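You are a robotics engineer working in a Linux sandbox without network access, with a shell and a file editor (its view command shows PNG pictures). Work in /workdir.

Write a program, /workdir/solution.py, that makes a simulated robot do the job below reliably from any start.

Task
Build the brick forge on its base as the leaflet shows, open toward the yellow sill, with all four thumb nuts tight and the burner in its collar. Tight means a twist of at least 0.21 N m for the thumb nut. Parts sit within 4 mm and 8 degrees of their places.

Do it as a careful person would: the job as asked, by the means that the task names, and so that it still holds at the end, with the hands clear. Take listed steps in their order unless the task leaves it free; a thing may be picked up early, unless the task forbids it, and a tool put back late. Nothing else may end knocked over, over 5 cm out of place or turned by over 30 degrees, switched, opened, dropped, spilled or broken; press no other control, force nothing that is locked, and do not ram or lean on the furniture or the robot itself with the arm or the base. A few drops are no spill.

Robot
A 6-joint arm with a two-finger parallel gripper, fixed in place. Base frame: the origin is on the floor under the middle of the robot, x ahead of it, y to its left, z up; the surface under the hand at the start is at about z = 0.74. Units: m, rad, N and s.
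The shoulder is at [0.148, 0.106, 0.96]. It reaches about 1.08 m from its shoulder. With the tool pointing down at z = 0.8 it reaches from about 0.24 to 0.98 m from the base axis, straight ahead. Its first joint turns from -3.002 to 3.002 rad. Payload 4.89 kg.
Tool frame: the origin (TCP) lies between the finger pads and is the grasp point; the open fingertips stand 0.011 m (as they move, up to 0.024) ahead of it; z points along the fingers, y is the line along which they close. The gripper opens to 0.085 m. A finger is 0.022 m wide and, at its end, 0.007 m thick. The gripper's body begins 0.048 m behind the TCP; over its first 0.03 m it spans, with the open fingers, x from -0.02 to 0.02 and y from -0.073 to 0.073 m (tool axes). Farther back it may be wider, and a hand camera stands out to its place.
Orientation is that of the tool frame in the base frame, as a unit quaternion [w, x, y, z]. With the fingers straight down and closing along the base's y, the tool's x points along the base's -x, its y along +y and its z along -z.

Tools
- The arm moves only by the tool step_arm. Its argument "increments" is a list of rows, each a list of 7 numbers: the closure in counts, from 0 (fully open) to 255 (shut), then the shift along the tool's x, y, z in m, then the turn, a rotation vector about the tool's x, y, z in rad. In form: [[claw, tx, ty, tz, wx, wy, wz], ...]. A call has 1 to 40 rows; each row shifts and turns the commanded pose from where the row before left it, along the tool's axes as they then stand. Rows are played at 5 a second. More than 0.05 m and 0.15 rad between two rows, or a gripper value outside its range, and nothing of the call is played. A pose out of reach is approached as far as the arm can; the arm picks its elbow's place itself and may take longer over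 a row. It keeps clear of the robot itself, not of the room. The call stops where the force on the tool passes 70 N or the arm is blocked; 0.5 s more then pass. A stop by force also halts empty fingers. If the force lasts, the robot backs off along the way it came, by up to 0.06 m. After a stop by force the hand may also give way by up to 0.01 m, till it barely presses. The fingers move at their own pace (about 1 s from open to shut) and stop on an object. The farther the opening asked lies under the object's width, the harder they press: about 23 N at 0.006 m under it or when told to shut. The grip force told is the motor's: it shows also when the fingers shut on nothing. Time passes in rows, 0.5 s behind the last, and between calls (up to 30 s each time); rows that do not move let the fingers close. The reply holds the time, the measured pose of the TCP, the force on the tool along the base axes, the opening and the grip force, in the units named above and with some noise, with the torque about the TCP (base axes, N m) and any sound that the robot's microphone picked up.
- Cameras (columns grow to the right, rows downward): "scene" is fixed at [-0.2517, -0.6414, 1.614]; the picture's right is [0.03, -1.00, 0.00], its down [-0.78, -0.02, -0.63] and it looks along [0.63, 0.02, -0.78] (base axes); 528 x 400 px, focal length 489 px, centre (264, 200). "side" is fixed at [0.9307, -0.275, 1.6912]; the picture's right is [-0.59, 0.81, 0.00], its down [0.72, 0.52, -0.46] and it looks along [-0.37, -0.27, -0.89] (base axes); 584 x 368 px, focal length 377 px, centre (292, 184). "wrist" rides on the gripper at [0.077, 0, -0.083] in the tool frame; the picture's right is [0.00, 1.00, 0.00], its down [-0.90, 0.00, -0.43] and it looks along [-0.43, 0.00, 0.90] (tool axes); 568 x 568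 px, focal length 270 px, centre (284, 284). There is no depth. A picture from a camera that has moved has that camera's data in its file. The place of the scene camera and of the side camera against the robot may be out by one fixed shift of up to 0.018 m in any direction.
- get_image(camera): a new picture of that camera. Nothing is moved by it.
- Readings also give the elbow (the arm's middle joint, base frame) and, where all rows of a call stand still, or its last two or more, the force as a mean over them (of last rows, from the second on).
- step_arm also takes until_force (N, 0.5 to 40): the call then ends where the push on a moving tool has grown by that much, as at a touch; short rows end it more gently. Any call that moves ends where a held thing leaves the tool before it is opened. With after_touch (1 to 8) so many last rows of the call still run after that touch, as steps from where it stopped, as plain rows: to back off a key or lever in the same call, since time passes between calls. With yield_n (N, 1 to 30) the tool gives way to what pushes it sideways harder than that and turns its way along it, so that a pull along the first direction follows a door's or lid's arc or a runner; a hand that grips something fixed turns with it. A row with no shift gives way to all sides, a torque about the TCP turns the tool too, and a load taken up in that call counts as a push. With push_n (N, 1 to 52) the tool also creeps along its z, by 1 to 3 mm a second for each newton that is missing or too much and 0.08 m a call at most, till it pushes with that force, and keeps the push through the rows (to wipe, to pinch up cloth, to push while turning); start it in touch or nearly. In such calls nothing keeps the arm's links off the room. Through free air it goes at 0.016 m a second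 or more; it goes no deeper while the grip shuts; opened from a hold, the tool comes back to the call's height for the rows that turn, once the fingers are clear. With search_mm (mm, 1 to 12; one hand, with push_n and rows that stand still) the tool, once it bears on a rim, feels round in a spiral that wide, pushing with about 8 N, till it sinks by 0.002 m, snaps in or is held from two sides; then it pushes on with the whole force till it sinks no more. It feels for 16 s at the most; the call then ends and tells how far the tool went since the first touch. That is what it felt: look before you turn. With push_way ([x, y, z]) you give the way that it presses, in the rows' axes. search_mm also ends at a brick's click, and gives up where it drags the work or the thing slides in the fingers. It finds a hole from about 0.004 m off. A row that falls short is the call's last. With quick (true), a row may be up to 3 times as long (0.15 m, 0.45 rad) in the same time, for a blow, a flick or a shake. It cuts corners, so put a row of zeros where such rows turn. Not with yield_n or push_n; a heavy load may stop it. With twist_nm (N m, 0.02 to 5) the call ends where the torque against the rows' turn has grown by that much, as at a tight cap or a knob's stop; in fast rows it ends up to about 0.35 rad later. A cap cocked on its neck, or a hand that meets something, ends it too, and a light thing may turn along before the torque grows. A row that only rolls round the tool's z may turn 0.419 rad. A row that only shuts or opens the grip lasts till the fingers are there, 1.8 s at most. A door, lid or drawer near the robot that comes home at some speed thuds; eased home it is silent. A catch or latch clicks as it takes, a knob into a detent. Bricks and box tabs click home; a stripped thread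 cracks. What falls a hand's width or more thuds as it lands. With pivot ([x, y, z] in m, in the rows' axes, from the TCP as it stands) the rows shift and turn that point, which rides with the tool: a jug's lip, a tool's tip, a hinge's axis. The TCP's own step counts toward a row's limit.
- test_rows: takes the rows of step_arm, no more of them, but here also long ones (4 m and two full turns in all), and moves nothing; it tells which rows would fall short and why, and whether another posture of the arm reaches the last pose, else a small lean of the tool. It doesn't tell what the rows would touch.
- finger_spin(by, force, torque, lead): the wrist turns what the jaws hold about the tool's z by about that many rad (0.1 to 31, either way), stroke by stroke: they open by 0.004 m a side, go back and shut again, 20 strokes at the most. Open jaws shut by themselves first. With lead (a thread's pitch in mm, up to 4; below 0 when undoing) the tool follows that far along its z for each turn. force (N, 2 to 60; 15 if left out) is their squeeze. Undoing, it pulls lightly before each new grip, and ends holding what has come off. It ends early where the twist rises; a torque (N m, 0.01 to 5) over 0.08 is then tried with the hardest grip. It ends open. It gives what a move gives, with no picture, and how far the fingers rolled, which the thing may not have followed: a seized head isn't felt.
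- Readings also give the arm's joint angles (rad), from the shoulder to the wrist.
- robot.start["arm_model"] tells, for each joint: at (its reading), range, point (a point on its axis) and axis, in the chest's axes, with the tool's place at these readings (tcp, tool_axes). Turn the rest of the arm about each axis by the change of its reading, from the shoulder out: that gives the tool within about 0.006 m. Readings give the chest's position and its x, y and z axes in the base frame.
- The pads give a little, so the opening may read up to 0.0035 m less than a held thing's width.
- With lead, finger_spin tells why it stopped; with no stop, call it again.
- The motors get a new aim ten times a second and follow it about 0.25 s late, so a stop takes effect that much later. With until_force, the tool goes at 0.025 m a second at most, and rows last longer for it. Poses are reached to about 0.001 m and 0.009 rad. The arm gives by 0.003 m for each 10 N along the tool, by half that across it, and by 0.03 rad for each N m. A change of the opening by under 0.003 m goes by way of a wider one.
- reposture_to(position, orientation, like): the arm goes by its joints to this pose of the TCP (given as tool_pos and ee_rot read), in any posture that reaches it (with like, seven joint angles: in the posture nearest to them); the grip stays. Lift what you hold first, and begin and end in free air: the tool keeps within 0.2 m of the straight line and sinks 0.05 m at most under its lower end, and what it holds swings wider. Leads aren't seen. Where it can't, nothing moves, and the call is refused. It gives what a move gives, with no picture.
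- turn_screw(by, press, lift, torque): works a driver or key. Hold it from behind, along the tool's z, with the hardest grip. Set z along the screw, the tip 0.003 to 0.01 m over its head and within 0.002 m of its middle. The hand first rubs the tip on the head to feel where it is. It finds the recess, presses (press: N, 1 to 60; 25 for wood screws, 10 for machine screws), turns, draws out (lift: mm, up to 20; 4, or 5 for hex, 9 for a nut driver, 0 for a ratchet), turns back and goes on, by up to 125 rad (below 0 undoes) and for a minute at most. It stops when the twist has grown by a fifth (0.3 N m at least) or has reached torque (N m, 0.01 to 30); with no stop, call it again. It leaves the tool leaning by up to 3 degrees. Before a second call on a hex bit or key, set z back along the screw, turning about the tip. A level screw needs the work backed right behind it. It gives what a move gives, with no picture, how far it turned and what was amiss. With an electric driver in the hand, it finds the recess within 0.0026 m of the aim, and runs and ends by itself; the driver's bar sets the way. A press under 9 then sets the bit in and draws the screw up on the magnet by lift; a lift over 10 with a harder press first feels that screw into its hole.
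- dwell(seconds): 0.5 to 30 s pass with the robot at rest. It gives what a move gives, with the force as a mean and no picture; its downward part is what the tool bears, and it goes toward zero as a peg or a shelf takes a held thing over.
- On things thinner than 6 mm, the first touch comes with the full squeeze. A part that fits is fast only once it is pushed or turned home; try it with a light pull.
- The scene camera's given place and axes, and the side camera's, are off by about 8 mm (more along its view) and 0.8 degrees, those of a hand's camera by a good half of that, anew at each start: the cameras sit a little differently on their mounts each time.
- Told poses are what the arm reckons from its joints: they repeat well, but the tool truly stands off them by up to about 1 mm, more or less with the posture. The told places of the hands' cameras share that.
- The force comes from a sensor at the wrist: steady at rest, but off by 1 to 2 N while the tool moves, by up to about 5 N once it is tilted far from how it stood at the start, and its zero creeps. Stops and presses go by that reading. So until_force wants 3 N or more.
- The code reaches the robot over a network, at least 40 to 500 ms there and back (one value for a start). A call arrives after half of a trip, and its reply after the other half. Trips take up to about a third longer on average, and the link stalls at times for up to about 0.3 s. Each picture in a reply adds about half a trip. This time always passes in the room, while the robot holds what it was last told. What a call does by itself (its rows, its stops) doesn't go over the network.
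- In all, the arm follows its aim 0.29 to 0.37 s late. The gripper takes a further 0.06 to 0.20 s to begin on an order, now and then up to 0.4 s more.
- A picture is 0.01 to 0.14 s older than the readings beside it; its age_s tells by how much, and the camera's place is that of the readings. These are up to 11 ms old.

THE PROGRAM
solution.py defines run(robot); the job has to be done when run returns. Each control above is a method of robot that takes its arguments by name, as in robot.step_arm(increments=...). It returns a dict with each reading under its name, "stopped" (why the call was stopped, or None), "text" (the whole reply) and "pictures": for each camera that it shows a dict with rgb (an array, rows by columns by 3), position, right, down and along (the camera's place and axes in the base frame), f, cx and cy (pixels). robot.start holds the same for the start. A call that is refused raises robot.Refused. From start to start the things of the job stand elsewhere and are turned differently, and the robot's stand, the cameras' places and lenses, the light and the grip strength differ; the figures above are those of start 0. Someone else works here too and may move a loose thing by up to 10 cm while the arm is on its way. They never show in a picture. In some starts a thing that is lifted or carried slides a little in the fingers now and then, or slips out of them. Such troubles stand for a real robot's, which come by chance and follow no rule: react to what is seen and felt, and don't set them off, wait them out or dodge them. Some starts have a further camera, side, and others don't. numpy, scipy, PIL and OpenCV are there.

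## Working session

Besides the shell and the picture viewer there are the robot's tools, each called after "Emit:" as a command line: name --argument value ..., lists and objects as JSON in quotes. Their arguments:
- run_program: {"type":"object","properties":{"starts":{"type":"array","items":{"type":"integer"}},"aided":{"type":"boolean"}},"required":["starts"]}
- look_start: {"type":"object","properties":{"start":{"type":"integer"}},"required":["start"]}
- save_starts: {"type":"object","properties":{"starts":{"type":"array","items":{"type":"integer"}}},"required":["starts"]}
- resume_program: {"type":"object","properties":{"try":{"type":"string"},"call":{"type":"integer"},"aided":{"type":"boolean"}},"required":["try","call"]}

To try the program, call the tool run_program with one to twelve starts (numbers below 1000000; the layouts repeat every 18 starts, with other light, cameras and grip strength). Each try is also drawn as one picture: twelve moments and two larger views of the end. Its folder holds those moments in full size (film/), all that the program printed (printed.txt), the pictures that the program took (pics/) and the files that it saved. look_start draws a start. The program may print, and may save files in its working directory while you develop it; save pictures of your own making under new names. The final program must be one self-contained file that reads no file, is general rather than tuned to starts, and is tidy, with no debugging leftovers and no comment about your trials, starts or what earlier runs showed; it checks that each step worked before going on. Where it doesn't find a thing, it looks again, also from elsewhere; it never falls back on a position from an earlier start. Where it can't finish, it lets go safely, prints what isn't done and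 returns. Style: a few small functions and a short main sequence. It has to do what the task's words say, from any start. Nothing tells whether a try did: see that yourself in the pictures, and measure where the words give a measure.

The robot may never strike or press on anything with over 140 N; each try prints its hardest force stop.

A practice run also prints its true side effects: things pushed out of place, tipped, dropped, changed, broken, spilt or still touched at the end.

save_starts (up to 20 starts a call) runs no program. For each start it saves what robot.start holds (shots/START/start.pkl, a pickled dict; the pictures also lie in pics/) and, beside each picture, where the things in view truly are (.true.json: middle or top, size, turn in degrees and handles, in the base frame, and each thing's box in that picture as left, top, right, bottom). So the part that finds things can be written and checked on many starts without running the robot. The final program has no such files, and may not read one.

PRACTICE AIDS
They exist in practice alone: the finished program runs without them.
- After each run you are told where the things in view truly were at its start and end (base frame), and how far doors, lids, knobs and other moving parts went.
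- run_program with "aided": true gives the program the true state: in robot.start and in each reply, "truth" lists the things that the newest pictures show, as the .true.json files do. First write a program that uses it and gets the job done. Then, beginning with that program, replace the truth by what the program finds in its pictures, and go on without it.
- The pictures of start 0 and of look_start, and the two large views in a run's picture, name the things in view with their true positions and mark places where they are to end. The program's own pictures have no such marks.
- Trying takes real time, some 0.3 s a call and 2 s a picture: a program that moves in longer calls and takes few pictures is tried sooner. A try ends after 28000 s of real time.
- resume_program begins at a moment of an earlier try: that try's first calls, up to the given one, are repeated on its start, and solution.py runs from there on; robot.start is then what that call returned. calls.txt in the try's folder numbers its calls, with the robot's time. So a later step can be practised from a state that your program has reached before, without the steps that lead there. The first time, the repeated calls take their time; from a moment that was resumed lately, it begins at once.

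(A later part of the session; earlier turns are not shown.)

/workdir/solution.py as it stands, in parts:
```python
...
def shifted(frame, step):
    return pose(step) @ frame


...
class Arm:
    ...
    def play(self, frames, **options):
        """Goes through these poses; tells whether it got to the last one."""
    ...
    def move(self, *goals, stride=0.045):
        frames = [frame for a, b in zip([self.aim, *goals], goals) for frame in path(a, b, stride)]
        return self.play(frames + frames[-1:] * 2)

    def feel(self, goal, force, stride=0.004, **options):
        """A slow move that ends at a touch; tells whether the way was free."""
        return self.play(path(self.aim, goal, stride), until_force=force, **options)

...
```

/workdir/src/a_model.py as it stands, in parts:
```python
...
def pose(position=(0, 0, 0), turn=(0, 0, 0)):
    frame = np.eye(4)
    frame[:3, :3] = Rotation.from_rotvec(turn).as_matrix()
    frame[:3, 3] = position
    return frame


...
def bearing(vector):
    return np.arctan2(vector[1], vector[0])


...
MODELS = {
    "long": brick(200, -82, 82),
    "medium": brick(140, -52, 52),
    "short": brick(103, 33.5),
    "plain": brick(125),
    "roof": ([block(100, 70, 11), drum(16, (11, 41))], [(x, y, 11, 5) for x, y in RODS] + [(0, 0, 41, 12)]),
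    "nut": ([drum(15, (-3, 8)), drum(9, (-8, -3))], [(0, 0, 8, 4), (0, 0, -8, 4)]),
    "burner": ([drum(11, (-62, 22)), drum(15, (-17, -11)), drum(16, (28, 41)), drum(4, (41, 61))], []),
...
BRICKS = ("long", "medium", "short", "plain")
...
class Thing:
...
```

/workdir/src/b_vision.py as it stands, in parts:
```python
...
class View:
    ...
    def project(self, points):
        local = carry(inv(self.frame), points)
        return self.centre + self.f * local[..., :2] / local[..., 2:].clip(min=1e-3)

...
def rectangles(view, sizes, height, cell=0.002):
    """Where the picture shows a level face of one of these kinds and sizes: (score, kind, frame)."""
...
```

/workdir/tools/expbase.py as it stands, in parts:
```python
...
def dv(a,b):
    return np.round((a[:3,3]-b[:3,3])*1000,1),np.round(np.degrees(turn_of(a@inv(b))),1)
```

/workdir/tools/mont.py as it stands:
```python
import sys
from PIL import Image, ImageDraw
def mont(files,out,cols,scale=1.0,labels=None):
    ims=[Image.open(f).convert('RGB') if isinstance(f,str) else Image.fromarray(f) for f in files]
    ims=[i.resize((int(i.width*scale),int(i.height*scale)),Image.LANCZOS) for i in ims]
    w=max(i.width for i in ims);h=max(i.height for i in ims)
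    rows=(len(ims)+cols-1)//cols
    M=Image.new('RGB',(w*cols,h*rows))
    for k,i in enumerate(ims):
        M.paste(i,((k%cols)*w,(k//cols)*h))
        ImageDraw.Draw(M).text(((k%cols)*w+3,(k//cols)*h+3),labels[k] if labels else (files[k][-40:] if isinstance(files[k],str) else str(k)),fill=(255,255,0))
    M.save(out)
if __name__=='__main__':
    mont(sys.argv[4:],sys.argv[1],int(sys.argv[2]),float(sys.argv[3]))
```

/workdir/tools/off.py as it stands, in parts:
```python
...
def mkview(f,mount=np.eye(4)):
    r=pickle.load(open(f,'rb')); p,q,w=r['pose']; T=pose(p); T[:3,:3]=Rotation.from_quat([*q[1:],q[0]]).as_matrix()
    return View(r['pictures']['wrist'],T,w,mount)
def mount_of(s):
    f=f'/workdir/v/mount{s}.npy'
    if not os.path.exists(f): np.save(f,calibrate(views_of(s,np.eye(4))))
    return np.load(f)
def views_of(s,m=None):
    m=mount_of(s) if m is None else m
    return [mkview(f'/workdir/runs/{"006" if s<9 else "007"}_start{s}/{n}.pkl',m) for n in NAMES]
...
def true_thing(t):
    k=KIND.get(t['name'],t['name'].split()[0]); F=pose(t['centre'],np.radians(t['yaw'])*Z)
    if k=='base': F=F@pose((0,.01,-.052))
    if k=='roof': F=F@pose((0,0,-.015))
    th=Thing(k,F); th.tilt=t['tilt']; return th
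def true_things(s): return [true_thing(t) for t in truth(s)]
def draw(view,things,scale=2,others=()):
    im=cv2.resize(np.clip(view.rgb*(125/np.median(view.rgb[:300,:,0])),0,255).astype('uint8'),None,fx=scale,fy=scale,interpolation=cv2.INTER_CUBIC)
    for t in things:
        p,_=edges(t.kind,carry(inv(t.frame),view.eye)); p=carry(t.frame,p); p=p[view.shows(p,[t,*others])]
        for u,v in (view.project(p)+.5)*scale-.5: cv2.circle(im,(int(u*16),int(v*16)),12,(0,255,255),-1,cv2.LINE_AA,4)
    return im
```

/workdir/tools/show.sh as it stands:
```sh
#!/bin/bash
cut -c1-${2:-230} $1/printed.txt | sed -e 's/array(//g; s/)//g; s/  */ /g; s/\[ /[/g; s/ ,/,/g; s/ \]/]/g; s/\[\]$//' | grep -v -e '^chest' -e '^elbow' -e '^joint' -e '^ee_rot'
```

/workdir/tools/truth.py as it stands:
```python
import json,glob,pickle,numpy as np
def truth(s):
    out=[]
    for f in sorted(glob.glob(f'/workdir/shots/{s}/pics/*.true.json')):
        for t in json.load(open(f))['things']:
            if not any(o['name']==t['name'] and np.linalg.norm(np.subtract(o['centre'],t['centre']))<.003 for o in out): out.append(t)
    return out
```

Emit:
run_program --starts '[3,5]' --aided true

```text
start 3: the program ran to its end; ended at 1059 s after 330 calls; force stops 1, the hardest at 84 N; side effects: none; picture: runs/013_start3/film.png
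truly, at the start (base frame, m): forge base middle [0.62, -0.065, 0.816], turned -95.0 degrees; long brick middle [0.723, 0.264, 0.765], turned 0.0 degrees; short brick middle [0.584, -0.318, 0.765], turned 0.0 degrees; short brick middle [0.594, -0.392, 0.765], turned 177.0 degrees; medium brick middle [0.787, 0.068, 0.763], turned 103.0 degrees; medium brick middle [0.753, 0.196, 0.765], turned 1.0 degrees; plain brick middle [0.57, -0.542, 0.761], turned -135.0 degrees; long brick middle [0.763, 0.357, 0.765], turned 173.0 degrees; short brick middle [0.567, 0.187, 0.765], turned 72.0 degrees; short brick middle [0.506, 0.408, 0.756], turned -170.0 degrees; forge roof middle [0.751, -0.36, 0.785], turned -91.0 degrees; gas burner middle [0.458, -0.232, 0.801], turned 76.0 degrees; thumb nut middle [0.642, 0.196, 0.757], turned 135.0 degrees; thumb nut middle [0.474, 0.04, 0.748], turned 164.0 degrees; thumb nut middle [0.641, 0.108, 0.757], turned 142.0 degrees; thumb nut middle [0.475, 0.204, 0.748], turned -130.0 degrees
truly, at the end (base frame, m): forge base middle [0.62, -0.065, 0.816], turned -95.0 degrees; long brick middle [0.682, -0.069, 0.78], turned -95.0 degrees; short brick middle [0.618, 0.018, 0.78], turned -5.0 degrees; short brick middle [0.619, 0.021, 0.883], turned 2.0 degrees; medium brick middle [0.624, -0.147, 0.812], turned 175.0 degrees; medium brick middle [0.638, 0.016, 0.812], turned -4.0 degrees; plain brick middle [0.683, -0.07, 0.812], turned -95.0 degrees; long brick middle [0.682, -0.07, 0.844], turned 85.0 degrees; short brick middle [0.605, -0.145, 0.78], turned -5.0 degrees; short brick middle [0.605, -0.146, 0.844], turned -5.0 degrees; forge roof middle [0.634, -0.069, 0.913], turned -96.0 degrees; gas burner middle [0.814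, -0.23, 0.762], turned 173.0 degrees; thumb nut middle [0.702, -0.007, 0.917], turned 152.0 degrees; thumb nut middle [0.838, -0.196, 0.755], turned 88.0 degrees; thumb nut middle [0.557, -0.238, 0.757], turned 143.0 degrees; thumb nut middle [0.577, 0.023, 0.936], turned 125.0 degrees
])) 0.88 base (array([ 0.3,  0.2, -0.1]), array([-0., -0.,  0.])) 0.72
   true [([0.569, -0.144, 0.915], 175.0, 1)] [ 0.5736 -0.1454  0.9106]
   on rod [0.5684, -0.144, 0.9313] F [0.6, 1.0, 2.4] T [-0.04, -0.09, 0.0] w 0.0293 27.0 True []
[ 0.5712 -0.1444  0.9107  1.    ]
   spin [0.565, -0.142, 0.9347] F [-0.4, 1.3, 0.1] T [-0.19, -0.05, 0.01] w 0.0441 0.0 False []
SPIN ['stops so far: 1, the hardest at 84 N', 'fingers rolled: 18.5', 'strokes: 7']
   spin [0.5625, -0.145, 0.9423] F [0.0, 0.5, 0.1] T [-0.06, -0.01, 0.01] w 0.0 21.5 True []
SPIN ['stops so far: 1, the hardest at 84 N', 'fingers rolled: 12.566', 'strokes: 5', 'stopped: the grip shut on nothing']
  after: base (array([-0.2,  0.2,  0.2]), array([ 0., -0., -0.])) 0.77 part (array([-3.8, -4.1, -0.8]), array([-0.4,  0.1,  0. ])) 0.21
14 burner 0.07261856021056261 0.048 0.048
  pick fit (array([ 0.7, -0.6, -1.1]), array([-0.4, -0.4,  0. ])) 0.65
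  pick fit (array([ 0.1, -0.3, -0.6]), array([ 0.1, -0.2, -0. ])) 0.67
   down [0.4586, -0.2326, 0.8488] F [-0.5, 1.0, 0.2] T [-0.15, -0.08, 0.02] w 0.0481 0.2 False []
   shut [0.4585, -0.2326, 0.8489] F [-0.8, 0.8, 0.4] T [-0.13, -0.12, 0.02] w 0.0315 26.7 False []
   hover [0.6297, -0.0664, 1.0315] F [-0.1, 1.3, -1.8] T [-0.17, -0.01, 0.02] w 0.0315 26.9 False []
  held (array([ 1.6, -0.4, -1.6]), array([ 0.2,  2.2, -0. ])) 0.5 base (array([-0. ,  0. ,  0.7]), array([-0.,  0.,  0.])) 0.99
  held (array([ 4.2,  0.3, -2.3]), array([ 0.3,  4. , -0.2])) 0.4 base (array([0.1, 0.4, 0.5]), array([-0.,  0.,  0.])) 0.99
   true [([0.624, -0.064, 0.985], 114.0, 14)] [ 0.6259 -0.0649  0.9877]
   in False [ 0.4 -0.7 43.7] [0.6311, -0.0678, 1.0185] F [1.1, 0.9, -0.3] T [-0.23, -0.03, -0.01] w 0.0315 26.2 True []
   in False [-0.  -0.6 43.6] [0.6308, -0.0678, 1.0184] F [0.0, 1.1, -2.1] T [-0.2, -0.08, 0.0] w 0.0315 26.7 True []
   in False [ 0.1 -0.6 43.5] [0.6309, -0.0678, 1.0183] F [0.3, 0.8, -1.7] T [-0.13, 0.0, -0.02] w 0.0315 26.8 True []
   in False [-0.1 -0.5 43.3] [0.6307, -0.0677, 1.0181] F [0.0, 1.0, -2.1] T [-0.15, -0.05, -0.01] w 0.0315 27.0 True []
   seat False [0.6313, -0.0678, 1.018] F [0.7, 0.9, -0.8] T [-0.18, -0.05, -0.01] w 0.0315 27.1 True []
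   (array([ 0.6, -0.6, 43.2]), array([ 0.1, -0.2,  0.1]))
   open [0.6313, -0.0678, 1.018] F [0.4, 1.3, -0.7] T [-0.19, 0.04, -0.02] w 0.0481 0.1 False ['heard: thud, thud']
  after: base (array([-0.1, -0.1,  0.3]), array([-0., -0., -0.])) 1.0 part (array([ 0.3, -1. ,  0.5]), array([-0.4, -0.6, -0. ])) 0.32

start 5: the program ran to its end; ended at 1062 s after 316 calls; force stops 0; side effects: none; picture: runs/013_start5/film.png
truly, at the start (base frame, m): forge base middle [0.472, -0.484, 0.816], turned -136.0 degrees; long brick middle [0.769, -0.325, 0.765], turned -45.0 degrees; short brick middle [0.316, -0.364, 0.756], turned 50.0 degrees; short brick middle [0.156, -0.549, 0.756], turned -112.0 degrees; medium brick middle [0.686, -0.489, 0.764], turned -133.0 degrees; medium brick middle [0.742, -0.394, 0.765], turned -44.0 degrees; plain brick middle [0.083, -0.786, 0.756], turned -41.0 degrees; long brick middle [0.576, -0.203, 0.763], turned 144.0 degrees; short brick middle [0.576, -0.324, 0.765], turned -44.0 degrees; short brick middle [0.441, -0.246, 0.756], turned -142.0 degrees; forge roof middle [0.363, -0.774, 0.785], turned -135.0 degrees; gas burner middle [0.261, -0.729, 0.81], turned 150.0 degrees; thumb nut middle [0.658, -0.41, 0.757], turned 86.0 degrees; thumb nut middle [0.924, -0.245, 0.748], turned 135.0 degrees; thumb nut middle [0.496, -0.269, 0.748], turned -42.0 degrees; thumb nut middle [0.843, -0.197, 0.748], turned -58.0 degrees
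truly, at the end (base frame, m): forge base middle [0.472, -0.483, 0.816], turned -135.0 degrees; long brick middle [0.515, -0.527, 0.844], turned -135.0 degrees; short brick middle [0.408, -0.535, 0.844], turned -46.0 degrees; short brick middle [0.407, -0.535, 0.78], turned -45.0 degrees; medium brick middle [0.538, -0.432, 0.812], turned -45.0 degrees; medium brick middle [0.42, -0.548, 0.812], turned -45.0 degrees; plain brick middle [0.515, -0.525, 0.812], turned -136.0 degrees; long brick middle [0.516, -0.528, 0.78], turned 45.0 degrees; short brick middle [0.524, -0.419, 0.78], turned -45.0 degrees; short brick middle [0.524, -0.419, 0.844], turned -45.0 degrees; forge roof middle [0.478, -0.49, 0.886], turned -135.0 degrees; gas burner middle [0.478, -0.489, 0.927], turned 164.0 degrees; thumb nut middle [0.457, -0.585, 0.891], turned -116.0 degrees; thumb nut middle [0.388, -0.513, 0.896], turned -96.0 degrees; thumb nut middle [0.501, -0.396, 0.891], turned 154.0 degrees; thumb nut middle [0.574, -0.47, 0.892], turned 131.0 degrees
 [0.3828, -0.5094, 0.9295] F [0.0, 0.8, 0.6] T [-0.06, 0.01, -0.02] w 0.0304 33.3 False []
  held (array([-0.5, -0.3,  0.3]), array([-0.5, -2.1,  0.1])) 0.96 base (array([-1. , -0.1, -0.6]), array([-0.1,  0. ,  0. ])) 0.71
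  held (array([-0.1,  0. ,  0.2]), array([-0.5, -2.1,  0.1])) 0.94 base (array([-0.1,  0.1,  0.1]), array([-0.1, -0. , -0. ])) 0.7
   true [([0.383, -0.509, 0.912], 89.0, 5)] [ 0.3841 -0.511   0.9108]
   on rod [0.3822, -0.5087, 0.9173] F [-0.4, 0.7, 0.7] T [-0.04, -0.05, 0.0] w 0.0304 33.8 True []
[ 0.3834 -0.5114  0.8987  1.    ]
   spin [0.38, -0.5062, 0.9213] F [0.0, 0.3, 0.6] T [0.01, 0.01, -0.02] w 0.0456 0.1 False []
SPIN ['fingers rolled: 18.5', 'strokes: 7']
   spin [0.3813, -0.5057, 0.923] F [-0.7, 0.6, 0.6] T [-0.03, -0.1, -0.02] w 0.0445 0.0 False []
SPIN ['fingers rolled: 15.708', 'strokes: 6']
  after: base (array([0., 0., 0.]), array([ 0.,  0., -0.])) 0.0 part (array([ 4.9, -2.3, -0.9]), array([1.1, 1.3, 0. ])) 0.49
14 burner 0.0615736983734501 0.048 0.048
  pick fit (array([ 0.4, -0.3, -1.1]), array([ 0.1, -0.1, -0. ])) 0.72
  pick fit (array([-0.1, -0.3, -0.4]), array([ 0. , -0.2, -0. ])) 0.71
   down [0.2615, -0.7301, 0.8589] F [-0.1, 0.2, 0.7] T [0.0, 0.0, 0.01] w 0.0481 0.1 False []
   shut [0.2615, -0.7301, 0.859] F [0.0, 0.4, 1.1] T [-0.03, 0.03, 0.01] w 0.0315 33.6 False []
   hover [0.4771, -0.489, 1.032] F [-0.3, 1.0, -0.7] T [-0.11, -0.02, 0.0] w 0.0315 33.7 False []
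  held (array([-0.1, -0.3,  0.2]), array([ 0.3,  0.6, -0. ])) 0.68 base (array([0.3, 0.2, 0.6]), array([0. , 0. , 0.1])) 0.97
  held (array([ 0.2, -0.4,  0.2]), array([ 0.,  0., -0.])) 0.67 base (array([-0.5, -0.1,  0.4]), array([ 0.,  0., -0.])) 0.99
   true [([0.477, -0.489, 0.984], 165.0, 1)] [ 0.4769 -0.4896  0.9849]
   in False [-0.4  0.5 16.8] [0.4773, -0.4891, 0.9951] F [-0.1, 0.4, -1.3] T [0.0, 0.07, 0.0] w 0.0315 33.9 True []
   in False [-0.7  1.1 14.9] [0.477, -0.4885, 0.9932] F [-0.2, 0.7, -1.6] T [0.02, 0.08, 0.0] w 0.0315 33.8 True []
   in True [-0.6  0.8  5.3] [0.4772, -0.4887, 0.9836] F [0.2, 0.6, -0.5] T [0.05, 0.08, 0.0] w 0.0315 34.0 False []
   seat False [0.4773, -0.489, 0.9765] F [0.1, -0.1, -0.5] T [0.0, 0.01, -0.01] w 0.0315 33.8 True []
   (array([-0.5,  0.5, -1.8]), array([-0.1, -0.1, -0. ]))
   open [0.4773, -0.489, 0.9767] F [-0.4, 0.3, 0.9] T [-0.02, -0.04, -0.02] w 0.0481 0.1 False []
  after: base (array([ 0.4, -0.2,  0.2]), array([ 0., -0., -0.])) 0.99 part (array([ 0.6, -0.7, -2.3]), array([-1.7, -0.7, -0. ])) 0.74
```

```bash
cd /workdir; tools/show.sh runs/013_start5 170 | grep -v -e 'pick fit' -e ' down' -e ' open' -e 'hover' | awk '/^10 nut/{p=1} p||/^[0-9]| in |true|held|seat/' | sed -e 's/ F \[.*w 0/ w 0/' | head -120
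```

```text
0 long 7.752778082617457 0.052 0.052
 held ([-0., -0.1, 2.3], [0., 1.1, -0.] 1.0 base ([0.2, 0.2, -0.3], [0.1, 0.1, -0.] 0.96
 held ([-0.2, 0.1, 0.1], [0., -0., -0.] 1.0 base ([-0.1, -0.1, 0.], [0.1, 0.1, 0.] 0.96
 true [([0.515, -0.528, 0.915], 44.0, 0] [0.5149 -0.5285 0.9152]
 in True [0.4 -0.1 3.9] [0.519, -0.5246, 0.8052] w 0.0359 33.0 False 
 seat False [0.5189, -0.5247, 0.8009] w 0.0359 32.7 True 
1 short 4.398316807310667 0.052 0.052
 held ([-0.2, -0.4, 0.3], [-0.1, -0.1, 0.] 0.91 base ([-0.1, 0.1, -0.1], [0.1, -0., 0.] 0.87
 held ([0.3, 0.3, -0.3], [-0.1, 0.1, 0.] 0.89 base ([-0.1, 0.1, 0.], [0.1, -0., 0.] 0.87
 true [([0.524, -0.419, 0.916], -46.0, 0] [0.5236 -0.4197 0.9158]
 in True [0.2 0.6 6.6] [0.5242, -0.4195, 0.8066] w 0.0359 33.8 False 
 seat False [0.5245, -0.4191, 0.7996] w 0.0359 33.8 True 
2 short 4.492470414750214 0.052 0.052
 held ([0.3, -0., 1.], [-0., -0.4, -0.] 0.95 base ([-0.3, -0.3, -0.5], [-0.1, 0.1, -0.] 0.93
 held ([0., 0., -0.1], [-0., 0., -0.] 0.95 base ([-0., -0., -0.], [-0.1, 0.1, -0.] 0.92
 true [([0.407, -0.535, 0.915], -46.0, 0] [0.407 -0.5352 0.9154]
 in True [-0.5 -0.1 6.3] [0.4067, -0.5354, 0.8065] w 0.0359 34.2 False 
 seat False [0.4067, -0.5354, 0.7998] w 0.0359 33.8 True 
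3 medium 1.0277244210130945 0.052 0.052
 held ([0.3, -0.2, 0.7], [0., -0.4, -0.1] 0.96 base ([0.3, -0.2, -0.1], [0.1, -0., 0.1] 0.92
 held ([0.5, 0.2, -0.7], [0., 0., 0.] 0.96 base ([-0.1, 0.5, 0.3], [0.1, 0., -0.] 0.94
 true [([0.538, -0.433, 0.916], -46.0, 1] [0.5378 -0.4326 0.9166]
 in True [0.5 0.4 4.4] [0.5381, -0.4331, 0.8305] w 0.0359 32.8 False 
 seat False [0.5381, -0.4333, 0.8272] w 0.0359 32.7 True 
4 medium 0.7913042226978915 0.052 0.052
 held ([-0.3, -0.1, 0.4], [0., -0.3, 0.1] 0.98 base ([-0.4, -0.1, 0.], [-0., 0., -0.] 0.92
 held ([-0.2, -0.1, -0.5], [0., -0.1, -0.] 0.98 base ([0.2, -0.1, 0.], [-0., 0., -0.] 0.92
 true [([0.42, -0.548, 0.915], -45.0, 0] [0.4199 -0.5482 0.9159]
 in False [-0.8 0.4 74.8] [0.4189, -0.5475, 0.9009] w 0.0359 33.8 True 
 in True [-0.5 0.4 4.9] [0.4193, -0.5475, 0.831] w 0.0359 33.6 False 
 seat False [0.4194, -0.5479, 0.8291] w 0.0359 33.6 True 
5 plain 1.2033713549733165 0.052 0.052
 held ([-1.1, -0., 0.1], [-0.1, -0.5, -0.] 0.97 base ([-0.3, 0., -0.3], [0.1, 0., -0.1] 0.76
 held ([0.1, -0.5, 0.], [-0.1, -0.1, 0.] 0.97 base ([0.5, 0.1, 0.5], [0., -0.1, 0.1] 0.85
 true [([0.513, -0.527, 0.862], -135.0, 1] [0.513 -0.5265 0.8624]
 in True [-0.7 1.8 6.4] [0.5152, -0.5257, 0.8327] w 0.0359 32.5 False 
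 seat False [0.5156, -0.5257, 0.8261] w 0.0359 32.4 True 
6 long 0.996119524907207 0.052 0.052
 held ([-0.7, 0.3, -0.4], [0., 0.6, 0.1] 1.0 base ([-0.4, 0.2, -0.4], [0., 0.1, 0.1] 0.95
 held ([-0.2, -0.5, -0.3], [0., -0.1, -0.] 1.0 base ([-0.1, 0.3, -0.1], [0.1, 0., 0.1] 0.98
 true [([0.514, -0.527, 0.915], -136.0, 1] [0.5144 -0.5269 0.9158]
 in True [-0.5 0.4 4.8] [0.5155, -0.5267, 0.8619] w 0.0359 33.7 False 
 seat False [0.5157, -0.5269, 0.8581] w 0.0359 34.2 True 
7 short 1.033823830248871 0.052 0.052
 held ([0.5, -0.3, -0.4], [0., -0., 0.1] 0.92 base ([-0.3, 0.2, -0.5], [-0., -0., 0.1] 0.95
 held ([-0., -0., 0.], [0., -0., 0.] 0.92 base ([0., 0., -0.], [0., -0., 0.] 0.95
 true [([0.524, -0.42, 0.915], -46.0, 1] [0.5238 -0.42 0.9154]
 in True [0. -0.3 3.9] [0.5246, -0.4207, 0.8618] w 0.0359 34.0 False 
 seat False [0.5248, -0.4202, 0.8575] w 0.0359 33.5 True 
8 short 1.1861849751320972 0.052 0.052
 held ([0.3, -0.1, -0.6], [-0., 0.2, -0.1] 0.95 base ([-0.6, -0.5, 0.6], [-0.1, 0., -0.] 0.9
 held ([-0., -0.2, 0.3], [-0.1, 0.1, -0.] 0.95 base ([0., 0., -0.1], [-0.1, 0., -0.] 0.91
 true [([0.407, -0.535, 0.916], -45.0, 0] [0.4072 -0.535 0.9161]
 in False [0.5 -0.8 31.5] [0.4075, -0.5357, 0.8892] w 0.0359 32.8 True 
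 in True [0.8 -0.4 5.3] [0.4078, -0.5353, 0.863] w 0.0359 32.9 False 
 seat False [0.4078, -0.5359, 0.8577] w 0.0359 32.1 True 
9 roof 0.0650406450786721 0.048 0.048
 held ([0.1, -0.2, -0.1], [-0.2, -0.2, 0.] 0.79 base ([-0.2, 0.1, 0.4], [0., 0., 0.] 0.94
 held ([0.3, -0., 0.], [0., 0., 0.] 0.79 base ([0., -0., 0.1], [0., 0., 0.] 0.94
 true [([0.479, -0.49, 0.925], -135.0, 0] [0.4791 -0.4904 0.9108]
 in True [0.2 -0.5 4.1] [0.4792, -0.4915, 0.9138] w 0.0308 34.3 False 
 seat False [0.4792, -0.4912, 0.9097] w 0.0308 33.4 True 
10 nut 0.04105166188435003 0.046 0.046
 shut [0.8447, -0.1983, 0.7652] w 0.0304 33.8 False 
 held ([-1.2, -0.4, 1.1], [-0.2, 0.4, 0.1] 0.77 base ([0.5, -0.3, 0.2], [0.1, -0., -0.] 0.84
 held ([-0.2, -0.3, 0.1], [-0., 0.3, 0.] 0.8 base ([-0.6, 0.1, -0.1], [-0., 0., 0.] 0.88
 true [([0.573, -0.467, 0.914], -91.0, 2] [0.5733 -0.4699 0.9117]
 on rod [0.5733, -0.4682, 0.9178] w 0.0304 33.5 True 
[0.5734 -0.4698 0.8982 1.]
 spin [0.5739, -0.4696, 0.9144] w 0.0456 0.0 False 
SPIN ['fingers rolled: 18.151', 'strokes: 7']
 spin [0.5732, -0.4697, 0.9114] w 0.0452 0.0 False 
SPIN ['fingers rolled: 15.708', 'strokes: 6']
 after: base ([1.3, 0.3, -0.3], [0., 0., 0.2] 0.71 part ([-1.5, 1.6, -2.2], [-0.4, -1.2, -0.] 0.84
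11 nut 0.1805338978228968 0.046 0.046
 shut [0.6593, -0.4113, 0.7741] w 0.0293 34.0 False 
 held ([-1.4, -0., 0.1], [-0.5, -0.6, 0.] 0.76 base ([-0.9, -0.2, 0.], [-0., -0., 0.1] 0.54
 held ([0.3, -0., 0.5], [-0.5, -0.6, 0.] 0.8 base ([0.1, 0.1, -0.1], [-0., -0., -0.] 0.55
 true [([0.455, -0.582, 0.912], 45.0, 4] [0.4564 -0.5844 0.9097]
 on rod [0.456, -0.5835, 0.9175] w 0.0293 33.6 True 
[0.4565 -0.5846 0.8985 1.]
 spin [0.4571, -0.5851, 0.9144] w 0.0448 0.0 False 
SPIN ['fingers rolled: 18.5', 'strokes: 7']
 spin [0.4568, -0.585, 0.9126] w 0.0448 0.1 False 
SPIN ['fingers rolled: 15.708', 'strokes: 6']
 after: base ([-0.2, 0.1, 0.1], [-0., 0., -0.] 0.76 part ([-1.6, 2., -2.2], [-0.7, -0.6, 0.] 0.74
12 nut 0.2350268969319469 0.046 0.046
 shut [0.4977, -0.2696, 0.7646] w 0.0304 33.8 False 
 held ([-1.6, -0.2, 0.9], [-0.5, 1.8, -0.] 0.77 base ([0.7, 0.2, -0.3], [-0., -0.1, 0.1] 0.75
 held ([-0.5, -0.6, 0.4], [-0.5, 1.5, -0.] 0.78 base ([-0.2, -0.4, -0.], [-0., -0.1, -0.] 0.73
 true [([0.499, -0.393, 0.913], -45.0, 2] [0.5005 -0.3955 0.9099]
 on rod [0.4996, -0.3935, 0.9173] w 0.0304 33.7 True 
[0.5005 -0.3954 0.8976 1.]
 spin [0.5008, -0.396, 0.915] w 0.0452 0.1 False 
SPIN ['fingers rolled: 18.5', 'strokes: 7']
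 spin [0.5009, -0.3958, 0.9128] w 0.0452 0.1 False 
SPIN ['fingers rolled: 15.708', 'strokes: 6']
 after: base ([0.4, -0., 1.3], [-0., 0., -0.1] 0.81 part ([-2.2, 1.5, -3.1], [-0.6, -1.1, -0.] 0.81
13 nut 2.169490024637802 0.046 0.046
 shut [0.925, -0.2444, 0.7654] w 0.0304 33.9 False 
 held ([-0.5, -0.3, 0.3], [-0.5, -2.1, 0.1] 0.96 base ([-1., -0.1, -0.6], [-0.1, 0., 0.] 0.71
 held ([-0.1, 0., 0.2], [-0.5, -2.1, 0.1] 0.94 base ([-0.1, 0.1, 0.1], [-0.1, -0., -0.] 0.7
 true [([0.383, -0.509, 0.912], 89.0, 5] [0.3841 -0.511 0.9108]
 on rod [0.3822, -0.5087, 0.9173] w 0.0304 33.8 True 
[0.3834 -0.5114 0.8987 1.]
 spin [0.38, -0.5062, 0.9213] w 0.0456 0.1 False 
SPIN ['fingers rolled: 18.5', 'strokes: 7']
 spin [0.3813, -0.5057, 0.923] w 0.0445 0.0 False 
SPIN ['fingers rolled: 15.708', 'strokes: 6']
 after: base ([0., 0., 0.], [0., 0., -0.] 0.0 part ([4.9, -2.3, -0.9], [1.1, 1.3, 0.] 0.49
14 burner 0.0615736983734501 0.048 0.048
 shut [0.2615, -0.7301, 0.859] w 0.0315 33.6 False 
 held ([-0.1, -0.3, 0.2], [0.3, 0.6, -0.] 0.68 base ([0.3, 0.2, 0.6], [0., 0., 0.1] 0.97
 held ([0.2, -0.4, 0.2], [0., 0., -0.] 0.67 base ([-0.5, -0.1, 0.4], [0., 0., -0.] 0.99
 true [([0.477, -0.489, 0.984], 165.0, 1] [0.4769 -0.4896 0.9849]
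 in False [-0.4 0.5 16.8] [0.4773, -0.4891, 0.9951] w 0.0315 33.9 True 
 in False [-0.7 1.1 14.9] [0.477, -0.4885, 0.9932] w 0.0315 33.8 True 
 in True [-0.6 0.8 5.3] [0.4772, -0.4887, 0.9836] w 0.0315 34.0 False 
 seat False [0.4773, -0.489, 0.9765] w 0.0315 33.8 True 
 ([-0.5, 0.5, -1.8], [-0.1, -0.1, -0.]
```

```bash
cd /workdir && tools/show.sh runs/013_start3 170 | sed -n '/^7 short/,/^9 roof/p'; python3 tools/mont.py v/a.png 4 0.55 runs/013_start5/{h10,n10,n10_0,n10_1,h13,n13,n13_0,n13_1}.png
```

```text
7 short 1.2224984565354076 0.052 0.052
 pick fit ([-0.1, -0., 0.], [0., 0.2, -0.1] 0.92
 pick fit ([-0.1, 0., -0.5], [0.2, -0.1, 0.] 0.97
 down [0.5938, -0.3924, 0.7798] F [-0.2, 0.3, 0.6] T [-0.03, -0.03, 0.01] w 0.0524 0.1 False 
 shut [0.5938, -0.3924, 0.78] F [0.0, 0.6, 0.3] T [-0.02, 0.05, 0.0] w 0.0359 27.3 False 
 hover [0.6167, 0.018, 0.9299] F [-0.5, 0.3, -0.1] T [-0.03, -0.07, 0.0] w 0.0359 27.0 False 
 held ([-0.4, 0.4, 1.4], [0.2, -0.2, -0.2] 0.88 base ([0.8, 0., -0.3], [-0., 0., -0.2] 0.93
 held ([0., 0.1, 0.], [0.1, 0.1, -0.] 0.89 base ([0., 0., 0.1], [0., -0., 0.] 0.92
 true [([0.618, 0.018, 0.915], -5.0, 1] [0.618 0.018 0.9157]
 in False [-0.2 0.3 43.3] [0.6183, 0.0174, 0.9009] F [0.6, 0.6, -0.4] T [-0.08, 0.04, 0.0] w 0.0359 26.4 True 
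 in False [-0.3 -0.4 42.6] [0.6182, 0.0167, 0.9002] F [0.9, 0.6, -0.9] T [-0.1, -0.04, -0.01] w 0.0359 27.0 True 
 in False [-0.3 -0.3 42.2] [0.6182, 0.0168, 0.8998] F [0.3, 0.2, 0.6] T [-0.05, -0.1, 0.0] w 0.0359 26.8 True 
 in False [0.2 0.4 41.7] [0.6187, 0.0175, 0.8993] F [1.1, 0.4, -1.1] T [-0.08, -0.09, -0.01] w 0.0359 26.6 True 
 seat False [0.6188, 0.0176, 0.8991] F [0.0, 0.0, 0.2] T [-0.05, -0.11, -0.01] w 0.0359 27.0 True 
 ([0.3, 0.5, 41.5], [-0., 0.1, -0.1]
 open [0.6177, 0.0177, 0.8989] F [-0.2, 0.4, 0.4] T [-0.04, -0.04, -0.01] w 0.0521 0.0 False 
 after: base ([-0.1, 0., 0.3], [0., -0., 0.] 0.67 part ([3.1, 1.8, -0.2], [-1.1, -1.4, 2.9] 0.2
8 short 1.316461272791427 0.052 0.052
 pick fit ([0.3, -0.1, -0.1], [-0.1, 0.1, 0.4] 0.91
 pick fit ([0.1, -0.1, -0.1], [-0.3, -0.1, 0.] 0.94
 down [0.5064, 0.4081, 0.7702] F [-0.3, 0.4, 0.7] T [-0.07, -0.03, 0.02] w 0.0521 0.1 False 
 shut [0.5064, 0.4081, 0.7705] F [-0.6, 0.5, 0.9] T [-0.05, -0.07, 0.01] w 0.0359 26.9 False 
 hover [0.6032, -0.1463, 0.9289] F [0.0, 0.4, -0.2] T [-0.06, 0.0, 0.0] w 0.0359 27.0 False 
 held ([0.4, -0.3, 0.6], [0., 0.1, -0.] 0.93 base ([0.7, 0.9, 2.1], [0.1, -0., -0.] 0.67
 held ([-0.1, -0., -0.1], [0.1, 0., -0.] 0.91 base ([0.2, 0.7, 0.1], [0.1, -0., -0.] 0.73
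 true [([0.605, -0.145, 0.917], -5.0, 1] [0.6051 -0.1454 0.9174]
 in False [-0. -0.4 42.3] [0.6053, -0.1449, 0.9007] F [-0.1, -0.5, 0.9] T [-0.04, -0.06, 0.02] w 0.0359 26.9 True 
 in False [-0.3 -0.6 41.5] [0.605, -0.1452, 0.8999] F [-0.7, -0.6, -0.9] T [-0.03, -0.11, 0.01] w 0.0359 26.9 True 
 in False [-0.4 -0.4 41.] [0.605, -0.1449, 0.8994] F [-0.4, -0.2, 0.4] T [-0.03, 0.01, 0.01] w 0.0359 26.9 True 
 in False [-0.6 -0.4 40.2] [0.6048, -0.1449, 0.8986] F [-1.6, 0.8, 0.0] T [-0.09, -0.1, 0.0] w 0.0359 27.3 True 
 seat False [0.6048, -0.1449, 0.8986] F [-0.4, 0.4, 0.3] T [-0.03, 0.0, -0.01] w 0.0359 27.0 True 
 ([-0.6, -0.4, 40.2], [-0.2, 0.1, 0.1]
 open [0.6048, -0.1449, 0.8987] F [-0.5, 0.0, 0.0] T [0.0, -0.07, -0.01] w 0.0521 0.1 False 
 after: base ([-0.2, -1.6, 0.], [-0.1, 0.1, 0.2] 0.61 part ([-0.3, -3.7, 1.], [-0.5, -0.2, 1.4] 0.45
9 roof 0.07422634066149025 0.048 0.048
```

View /workdir/v/a.png

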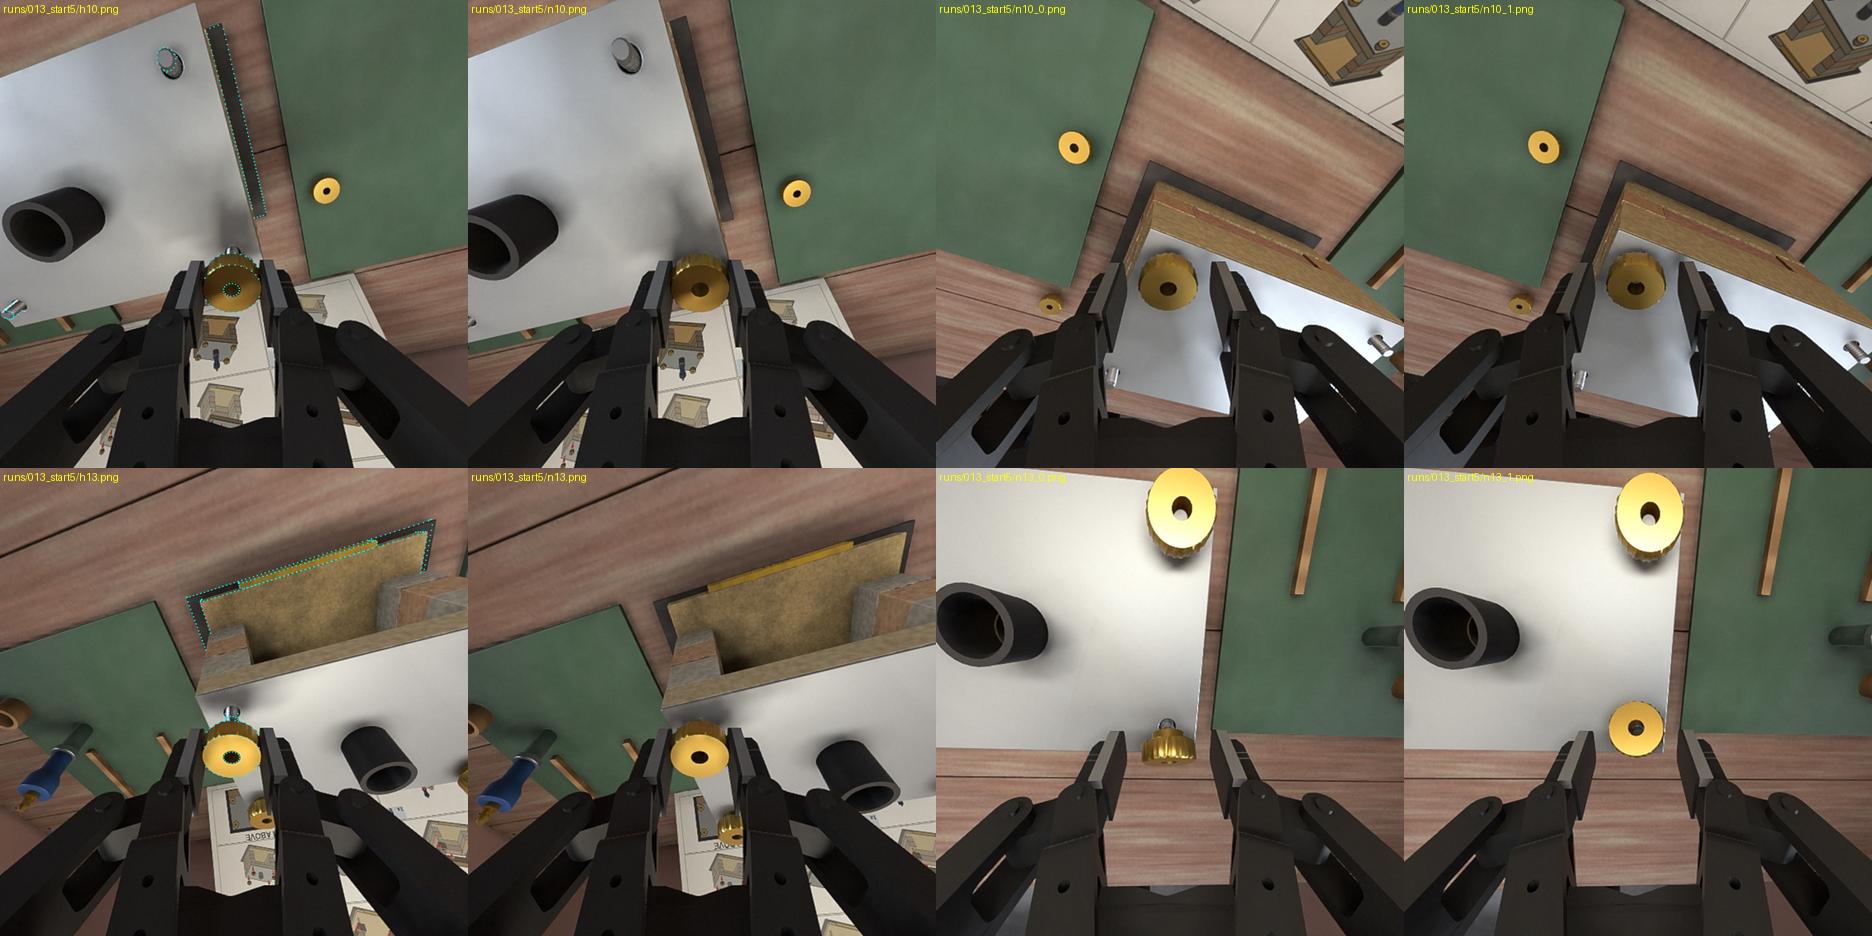

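```bash
cd /workdir && grep get_image runs/013_start3/calls.txt | sed -n 50,55p; head -2 runs/013_start3/printed.txt; ls -l --time-style=full-iso runs/013_start3/{p0.png,p9.png,p10.png,p14.png,film.png} runs/013_start5/{p0.png,film.png} solution.py | cut -c30-; cat > tools/exp2.py <<'EOF'
def run(robot):
    arm=Arm(robot); arm.claw=255; T0=arm.tool
    def F(n=4):
        arm.play([arm.aim]*n); r=arm.reading; return np.array(r.get('mean force',r['wrist_force']))
    def scan(z):
        arm.move(shifted(T0,-z*Z),stride=.003); C=arm.aim.copy(); f0=F(); print('depth',z,dv(arm.tool,T0)[0],f0)
        for name,d in (('X',X),('Y',Y)):
            out=[]
            for s in (1,2,2.6,0,-1,-2,-2.6,0):
                arm.play([shifted(C,s*.001*d)]*2); f=F()-f0; out.append(f'{((arm.tool-T0)[:3,3]@d*1000):.1f}:{f@d:.1f}')
            print(name,' '.join(out))
        arm.move(C)
    scan(.020)
    for dx,dy in [(0,0),(1,0),(-1,0),(0,1),(0,-1)]:
        P=shifted(T0,np.array([dx,dy,0])*.001)
        arm.move(shifted(P,-.020*Z)); ok=arm.feel(shifted(P,-.036*Z),3,.001); print(dx,dy,ok,dv(arm.tool,T0)[0],[(t['centre'],t['tilt']) for t in robot.get_image(camera='wrist')['truth'] if t['centre'][2]>.87])
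        if ok: good=P
    T0=good; arm.move(shifted(T0,-.020*Z)); scan(.045)
EOF
cat src/[a-e]_*.py tools/expbase.py tools/exp2.py > solution.py
```

```text
155 307.1 s get_image
157 309.3 s get_image
163 326.3 s get_image
165 328.7 s get_image
166 329.2 s get_image
175 343.1 s get_image
['base', 'long', 'short', 'short', 'medium', 'medium', 'plain', 'long', 'short', 'short', 'roof', 'burner', 'nut', 'nut', 'nut', 'nut']
[-0.0005 -0.0008 -0.0125] [-0.0052  0.005  -0.0017]
348 1970-01-01 00:00:00.000000000 +0000 runs/013_start3/film.png
262 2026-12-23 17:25:40.186803863 +0000 runs/013_start3/p0.png
741 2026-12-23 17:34:01.130822173 +0000 runs/013_start3/p10.png
434 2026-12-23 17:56:39.874871834 +0000 runs/013_start3/p14.png
615 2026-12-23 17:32:57.786819857 +0000 runs/013_start3/p9.png
820 1970-01-01 00:00:00.000000000 +0000 runs/013_start5/film.png
860 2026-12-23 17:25:37.626803770 +0000 runs/013_start5/p0.png
205 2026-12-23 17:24:27.145884262 +0000 solution.py
```

Emit:
resume_program --try "013_start3" --call 167 --aided true

```text
start 3: the program ran to its end; ended at 462 s after 86 calls; force stops 0; side effects: forge short is still touched; picture: runs/014_start3/film.png
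truly, at the start (base frame, m): forge base middle [0.62, -0.065, 0.816], turned -95.0 degrees; long brick middle [0.723, 0.264, 0.765], turned 0.0 degrees; short brick middle [0.584, -0.318, 0.765], turned 0.0 degrees; short brick middle [0.594, -0.392, 0.765], turned 177.0 degrees; medium brick middle [0.787, 0.068, 0.763], turned 103.0 degrees; medium brick middle [0.753, 0.196, 0.765], turned 1.0 degrees; plain brick middle [0.57, -0.542, 0.761], turned -135.0 degrees; long brick middle [0.763, 0.357, 0.765], turned 173.0 degrees; short brick middle [0.567, 0.187, 0.765], turned 72.0 degrees; short brick middle [0.506, 0.408, 0.756], turned -170.0 degrees; forge roof middle [0.751, -0.36, 0.785], turned -91.0 degrees; gas burner middle [0.458, -0.232, 0.801], turned 76.0 degrees; thumb nut middle [0.642, 0.196, 0.757], turned 135.0 degrees; thumb nut middle [0.474, 0.04, 0.748], turned 164.0 degrees; thumb nut middle [0.641, 0.108, 0.757], turned 142.0 degrees; thumb nut middle [0.475, 0.204, 0.748], turned -130.0 degrees
truly, at the end (base frame, m): forge base middle [0.62, -0.065, 0.816], turned -95.0 degrees; long brick middle [0.681, -0.069, 0.78], turned -95.0 degrees; short brick middle [0.618, 0.018, 0.78], turned -5.0 degrees; short brick middle [0.619, 0.017, 0.882], turned -6.0 degrees; medium brick middle [0.623, -0.147, 0.812], turned 175.0 degrees; medium brick middle [0.638, 0.016, 0.812], turned -4.0 degrees; plain brick middle [0.683, -0.07, 0.812], turned -95.0 degrees; long brick middle [0.681, -0.07, 0.844], turned 85.0 degrees; short brick middle [0.605, -0.145, 0.78], turned -5.0 degrees; short brick middle [0.506, 0.408, 0.756], turned -170.0 degrees; forge roof middle [0.751, -0.36, 0.785], turned -91.0 degrees; gas burner middle [0.458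, -0.232, 0.801], turned 76.0 degrees; thumb nut middle [0.642, 0.196, 0.757], turned 135.0 degrees; thumb nut middle [0.474, 0.04, 0.748], turned 164.0 degrees; thumb nut middle [0.641, 0.108, 0.757], turned 142.0 degrees; thumb nut middle [0.475, 0.204, 0.748], turned -130.0 degrees
depth 0.02 [  0.1  -1.  -20.6] [ 0.03  0.61 -0.2 ]
X 1.7:-0.4 1.7:-0.3 2.3:-1.2 0.1:0.2 0.0:2.2 -0.2:5.8 -0.2:5.6 0.3:1.0
Y 0.3:-0.4 0.7:-3.2 0.7:-4.1 -0.1:0.3 -1.7:0.9 -1.8:2.6 -1.8:2.6 -0.6:-0.4
0 0 False [  0.4   0.1 -30.1] [([0.618, 0.018, 0.886], 1)]
1 0 True [  0.7   0.1 -36. ] [([0.618, 0.018, 0.88], 0)]
-1 0 False [ -0.1  -0.1 -20.3] [([0.618, 0.018, 0.896], 0)]
0 1 False [  0.2   0.4 -19.9] [([0.618, 0.018, 0.896], 0)]
0 -1 False [  0.   -0.2 -20.9] [([0.618, 0.018, 0.895], 0)]
depth 0.045 [ -0.5  -0.2 -35.1] [ 0.19 -0.6  21.39]
X -0.5:-2.7 -0.2:-5.2 -0.1:-6.8 -0.1:0.9 -0.2:5.5 -0.2:7.8 -0.1:7.3 -0.1:0.0
Y -0.1:0.4 0.2:-2.6 0.3:-3.8 -0.1:1.8 -0.3:5.6 -0.9:5.3 -1.2:5.4 -0.8:0.2
```

```bash
cd /workdir
cd tools && cat > t5.py <<'EOF'
from off import *
from PIL import Image
m=mount_of(8); ims=[]
for n in ('nut0','nut1'):
    v=mkview(f'/workdir/runs/008_start8/{n}.pkl',m); t=Thing('nut',pose((.461,.074,.748)))
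    c=v.project(t.frame[None,:3,3])[0]; im=draw(v,[t],6); x,y=(c*6).astype(int); ims.append(im[y-300:y+300,x-300:x+300])
im=Image.open('/workdir/runs/013_start5/n13_0.png').crop((345,425,495,575)).resize((600,600),Image.BICUBIC); ims.append(np.array(im))
mont(ims,'/workdir/v/a.png',3)
EOF
python3 t5.py
```

```text
(no output)
```

View /workdir/v/a.png

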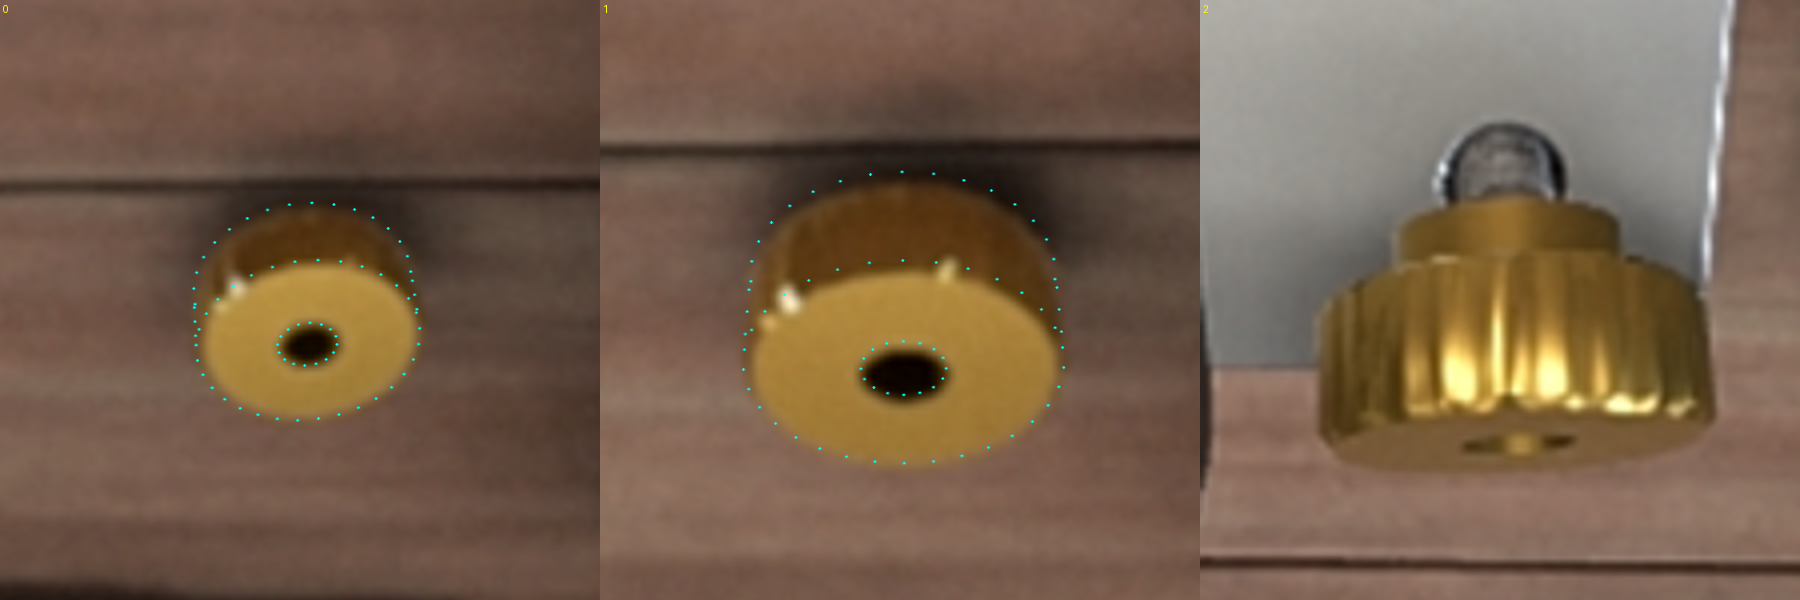

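```bash
cd /workdir && sed -i 's/"nut": (\[drum(15, (-3, 8)), drum(9, (-8, -3))\]/"nut": ([drum(14.3, (-3, 8)), drum(9, (-8, -3))]/' src/a_model.py && sed -i "s/F=pose(t\['centre'\],np.radians(t\['yaw'\])\*Z)/F=pose(t['centre'],np.radians(t['yaw']+180*(k=='short'))*Z)/" tools/off.py && cd tools && cat > t6.py <<'EOF'
from off import *
SZ=[(k,2*MODELS[k][0][0].half[0],.036) for k in BRICKS]
for s in map(int,sys.argv[1:]):
    V=views_of(s); T=true_things(s); t0=time.time(); F=[]
    for i,v in enumerate(V[:7]):
        F+=[(i,*e) for e in rectangles(v,SZ,.776)+rectangles(v,[('roof',.2,.14)],.781)+rectangles(v,[('base',.2,.17)],.764)]
    out=[]; used=set()
    for t in T:
        if t.kind in('nut','burner'): continue
        c=t.frame@pose((0,-.015,0)) if t.kind=='base' else t.frame
        m=[j for j,(i,sc,k,f) in enumerate(F) if k==t.kind and np.hypot(*(f-c)[:2,3])<.015 and abs(np.sin(bearing(f[:3,0])-bearing(c[:3,0])))<.15]; used|=set(m)
        out.append(f'{t.kind[:3]} {len(m)}:{max([F[j][1] for j in m],default=0):.2f}')
    fp=sorted([(round(float(e[1]),2),e[2]) for j,e in enumerate(F) if j not in used])[::-1]
    print(s,round(time.time()-t0),', '.join(out),'| FP',len(fp),fp[:3])
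EOF
python3 t6.py 0 1 8
```

```text
0 22 bas 4:0.96, lon 4:0.97, sho 2:0.90, sho 5:0.98, med 2:0.67, med 4:0.96, pla 4:0.98, lon 4:0.97, sho 4:0.98, sho 5:0.99, roo 3:0.88 | FP 456 [(0.76, 'long'), (0.68, 'long'), (0.66, 'roof')]
1 22 bas 5:0.96, lon 4:0.98, sho 5:0.97, sho 2:0.95, med 4:0.95, med 4:0.97, pla 5:0.99, lon 2:0.98, sho 5:0.99, sho 5:0.99, roo 3:0.87 | FP 365 [(0.72, 'plain'), (0.67, 'long'), (0.65, 'medium')]
8 24 bas 5:0.94, lon 5:0.88, sho 2:0.89, sho 5:0.95, med 4:0.89, med 3:0.89, pla 4:0.90, lon 3:0.81, sho 4:0.99, sho 5:0.98, roo 4:0.91 | FP 419 [(0.85, 'short'), (0.69, 'medium'), (0.66, 'plain')]
```

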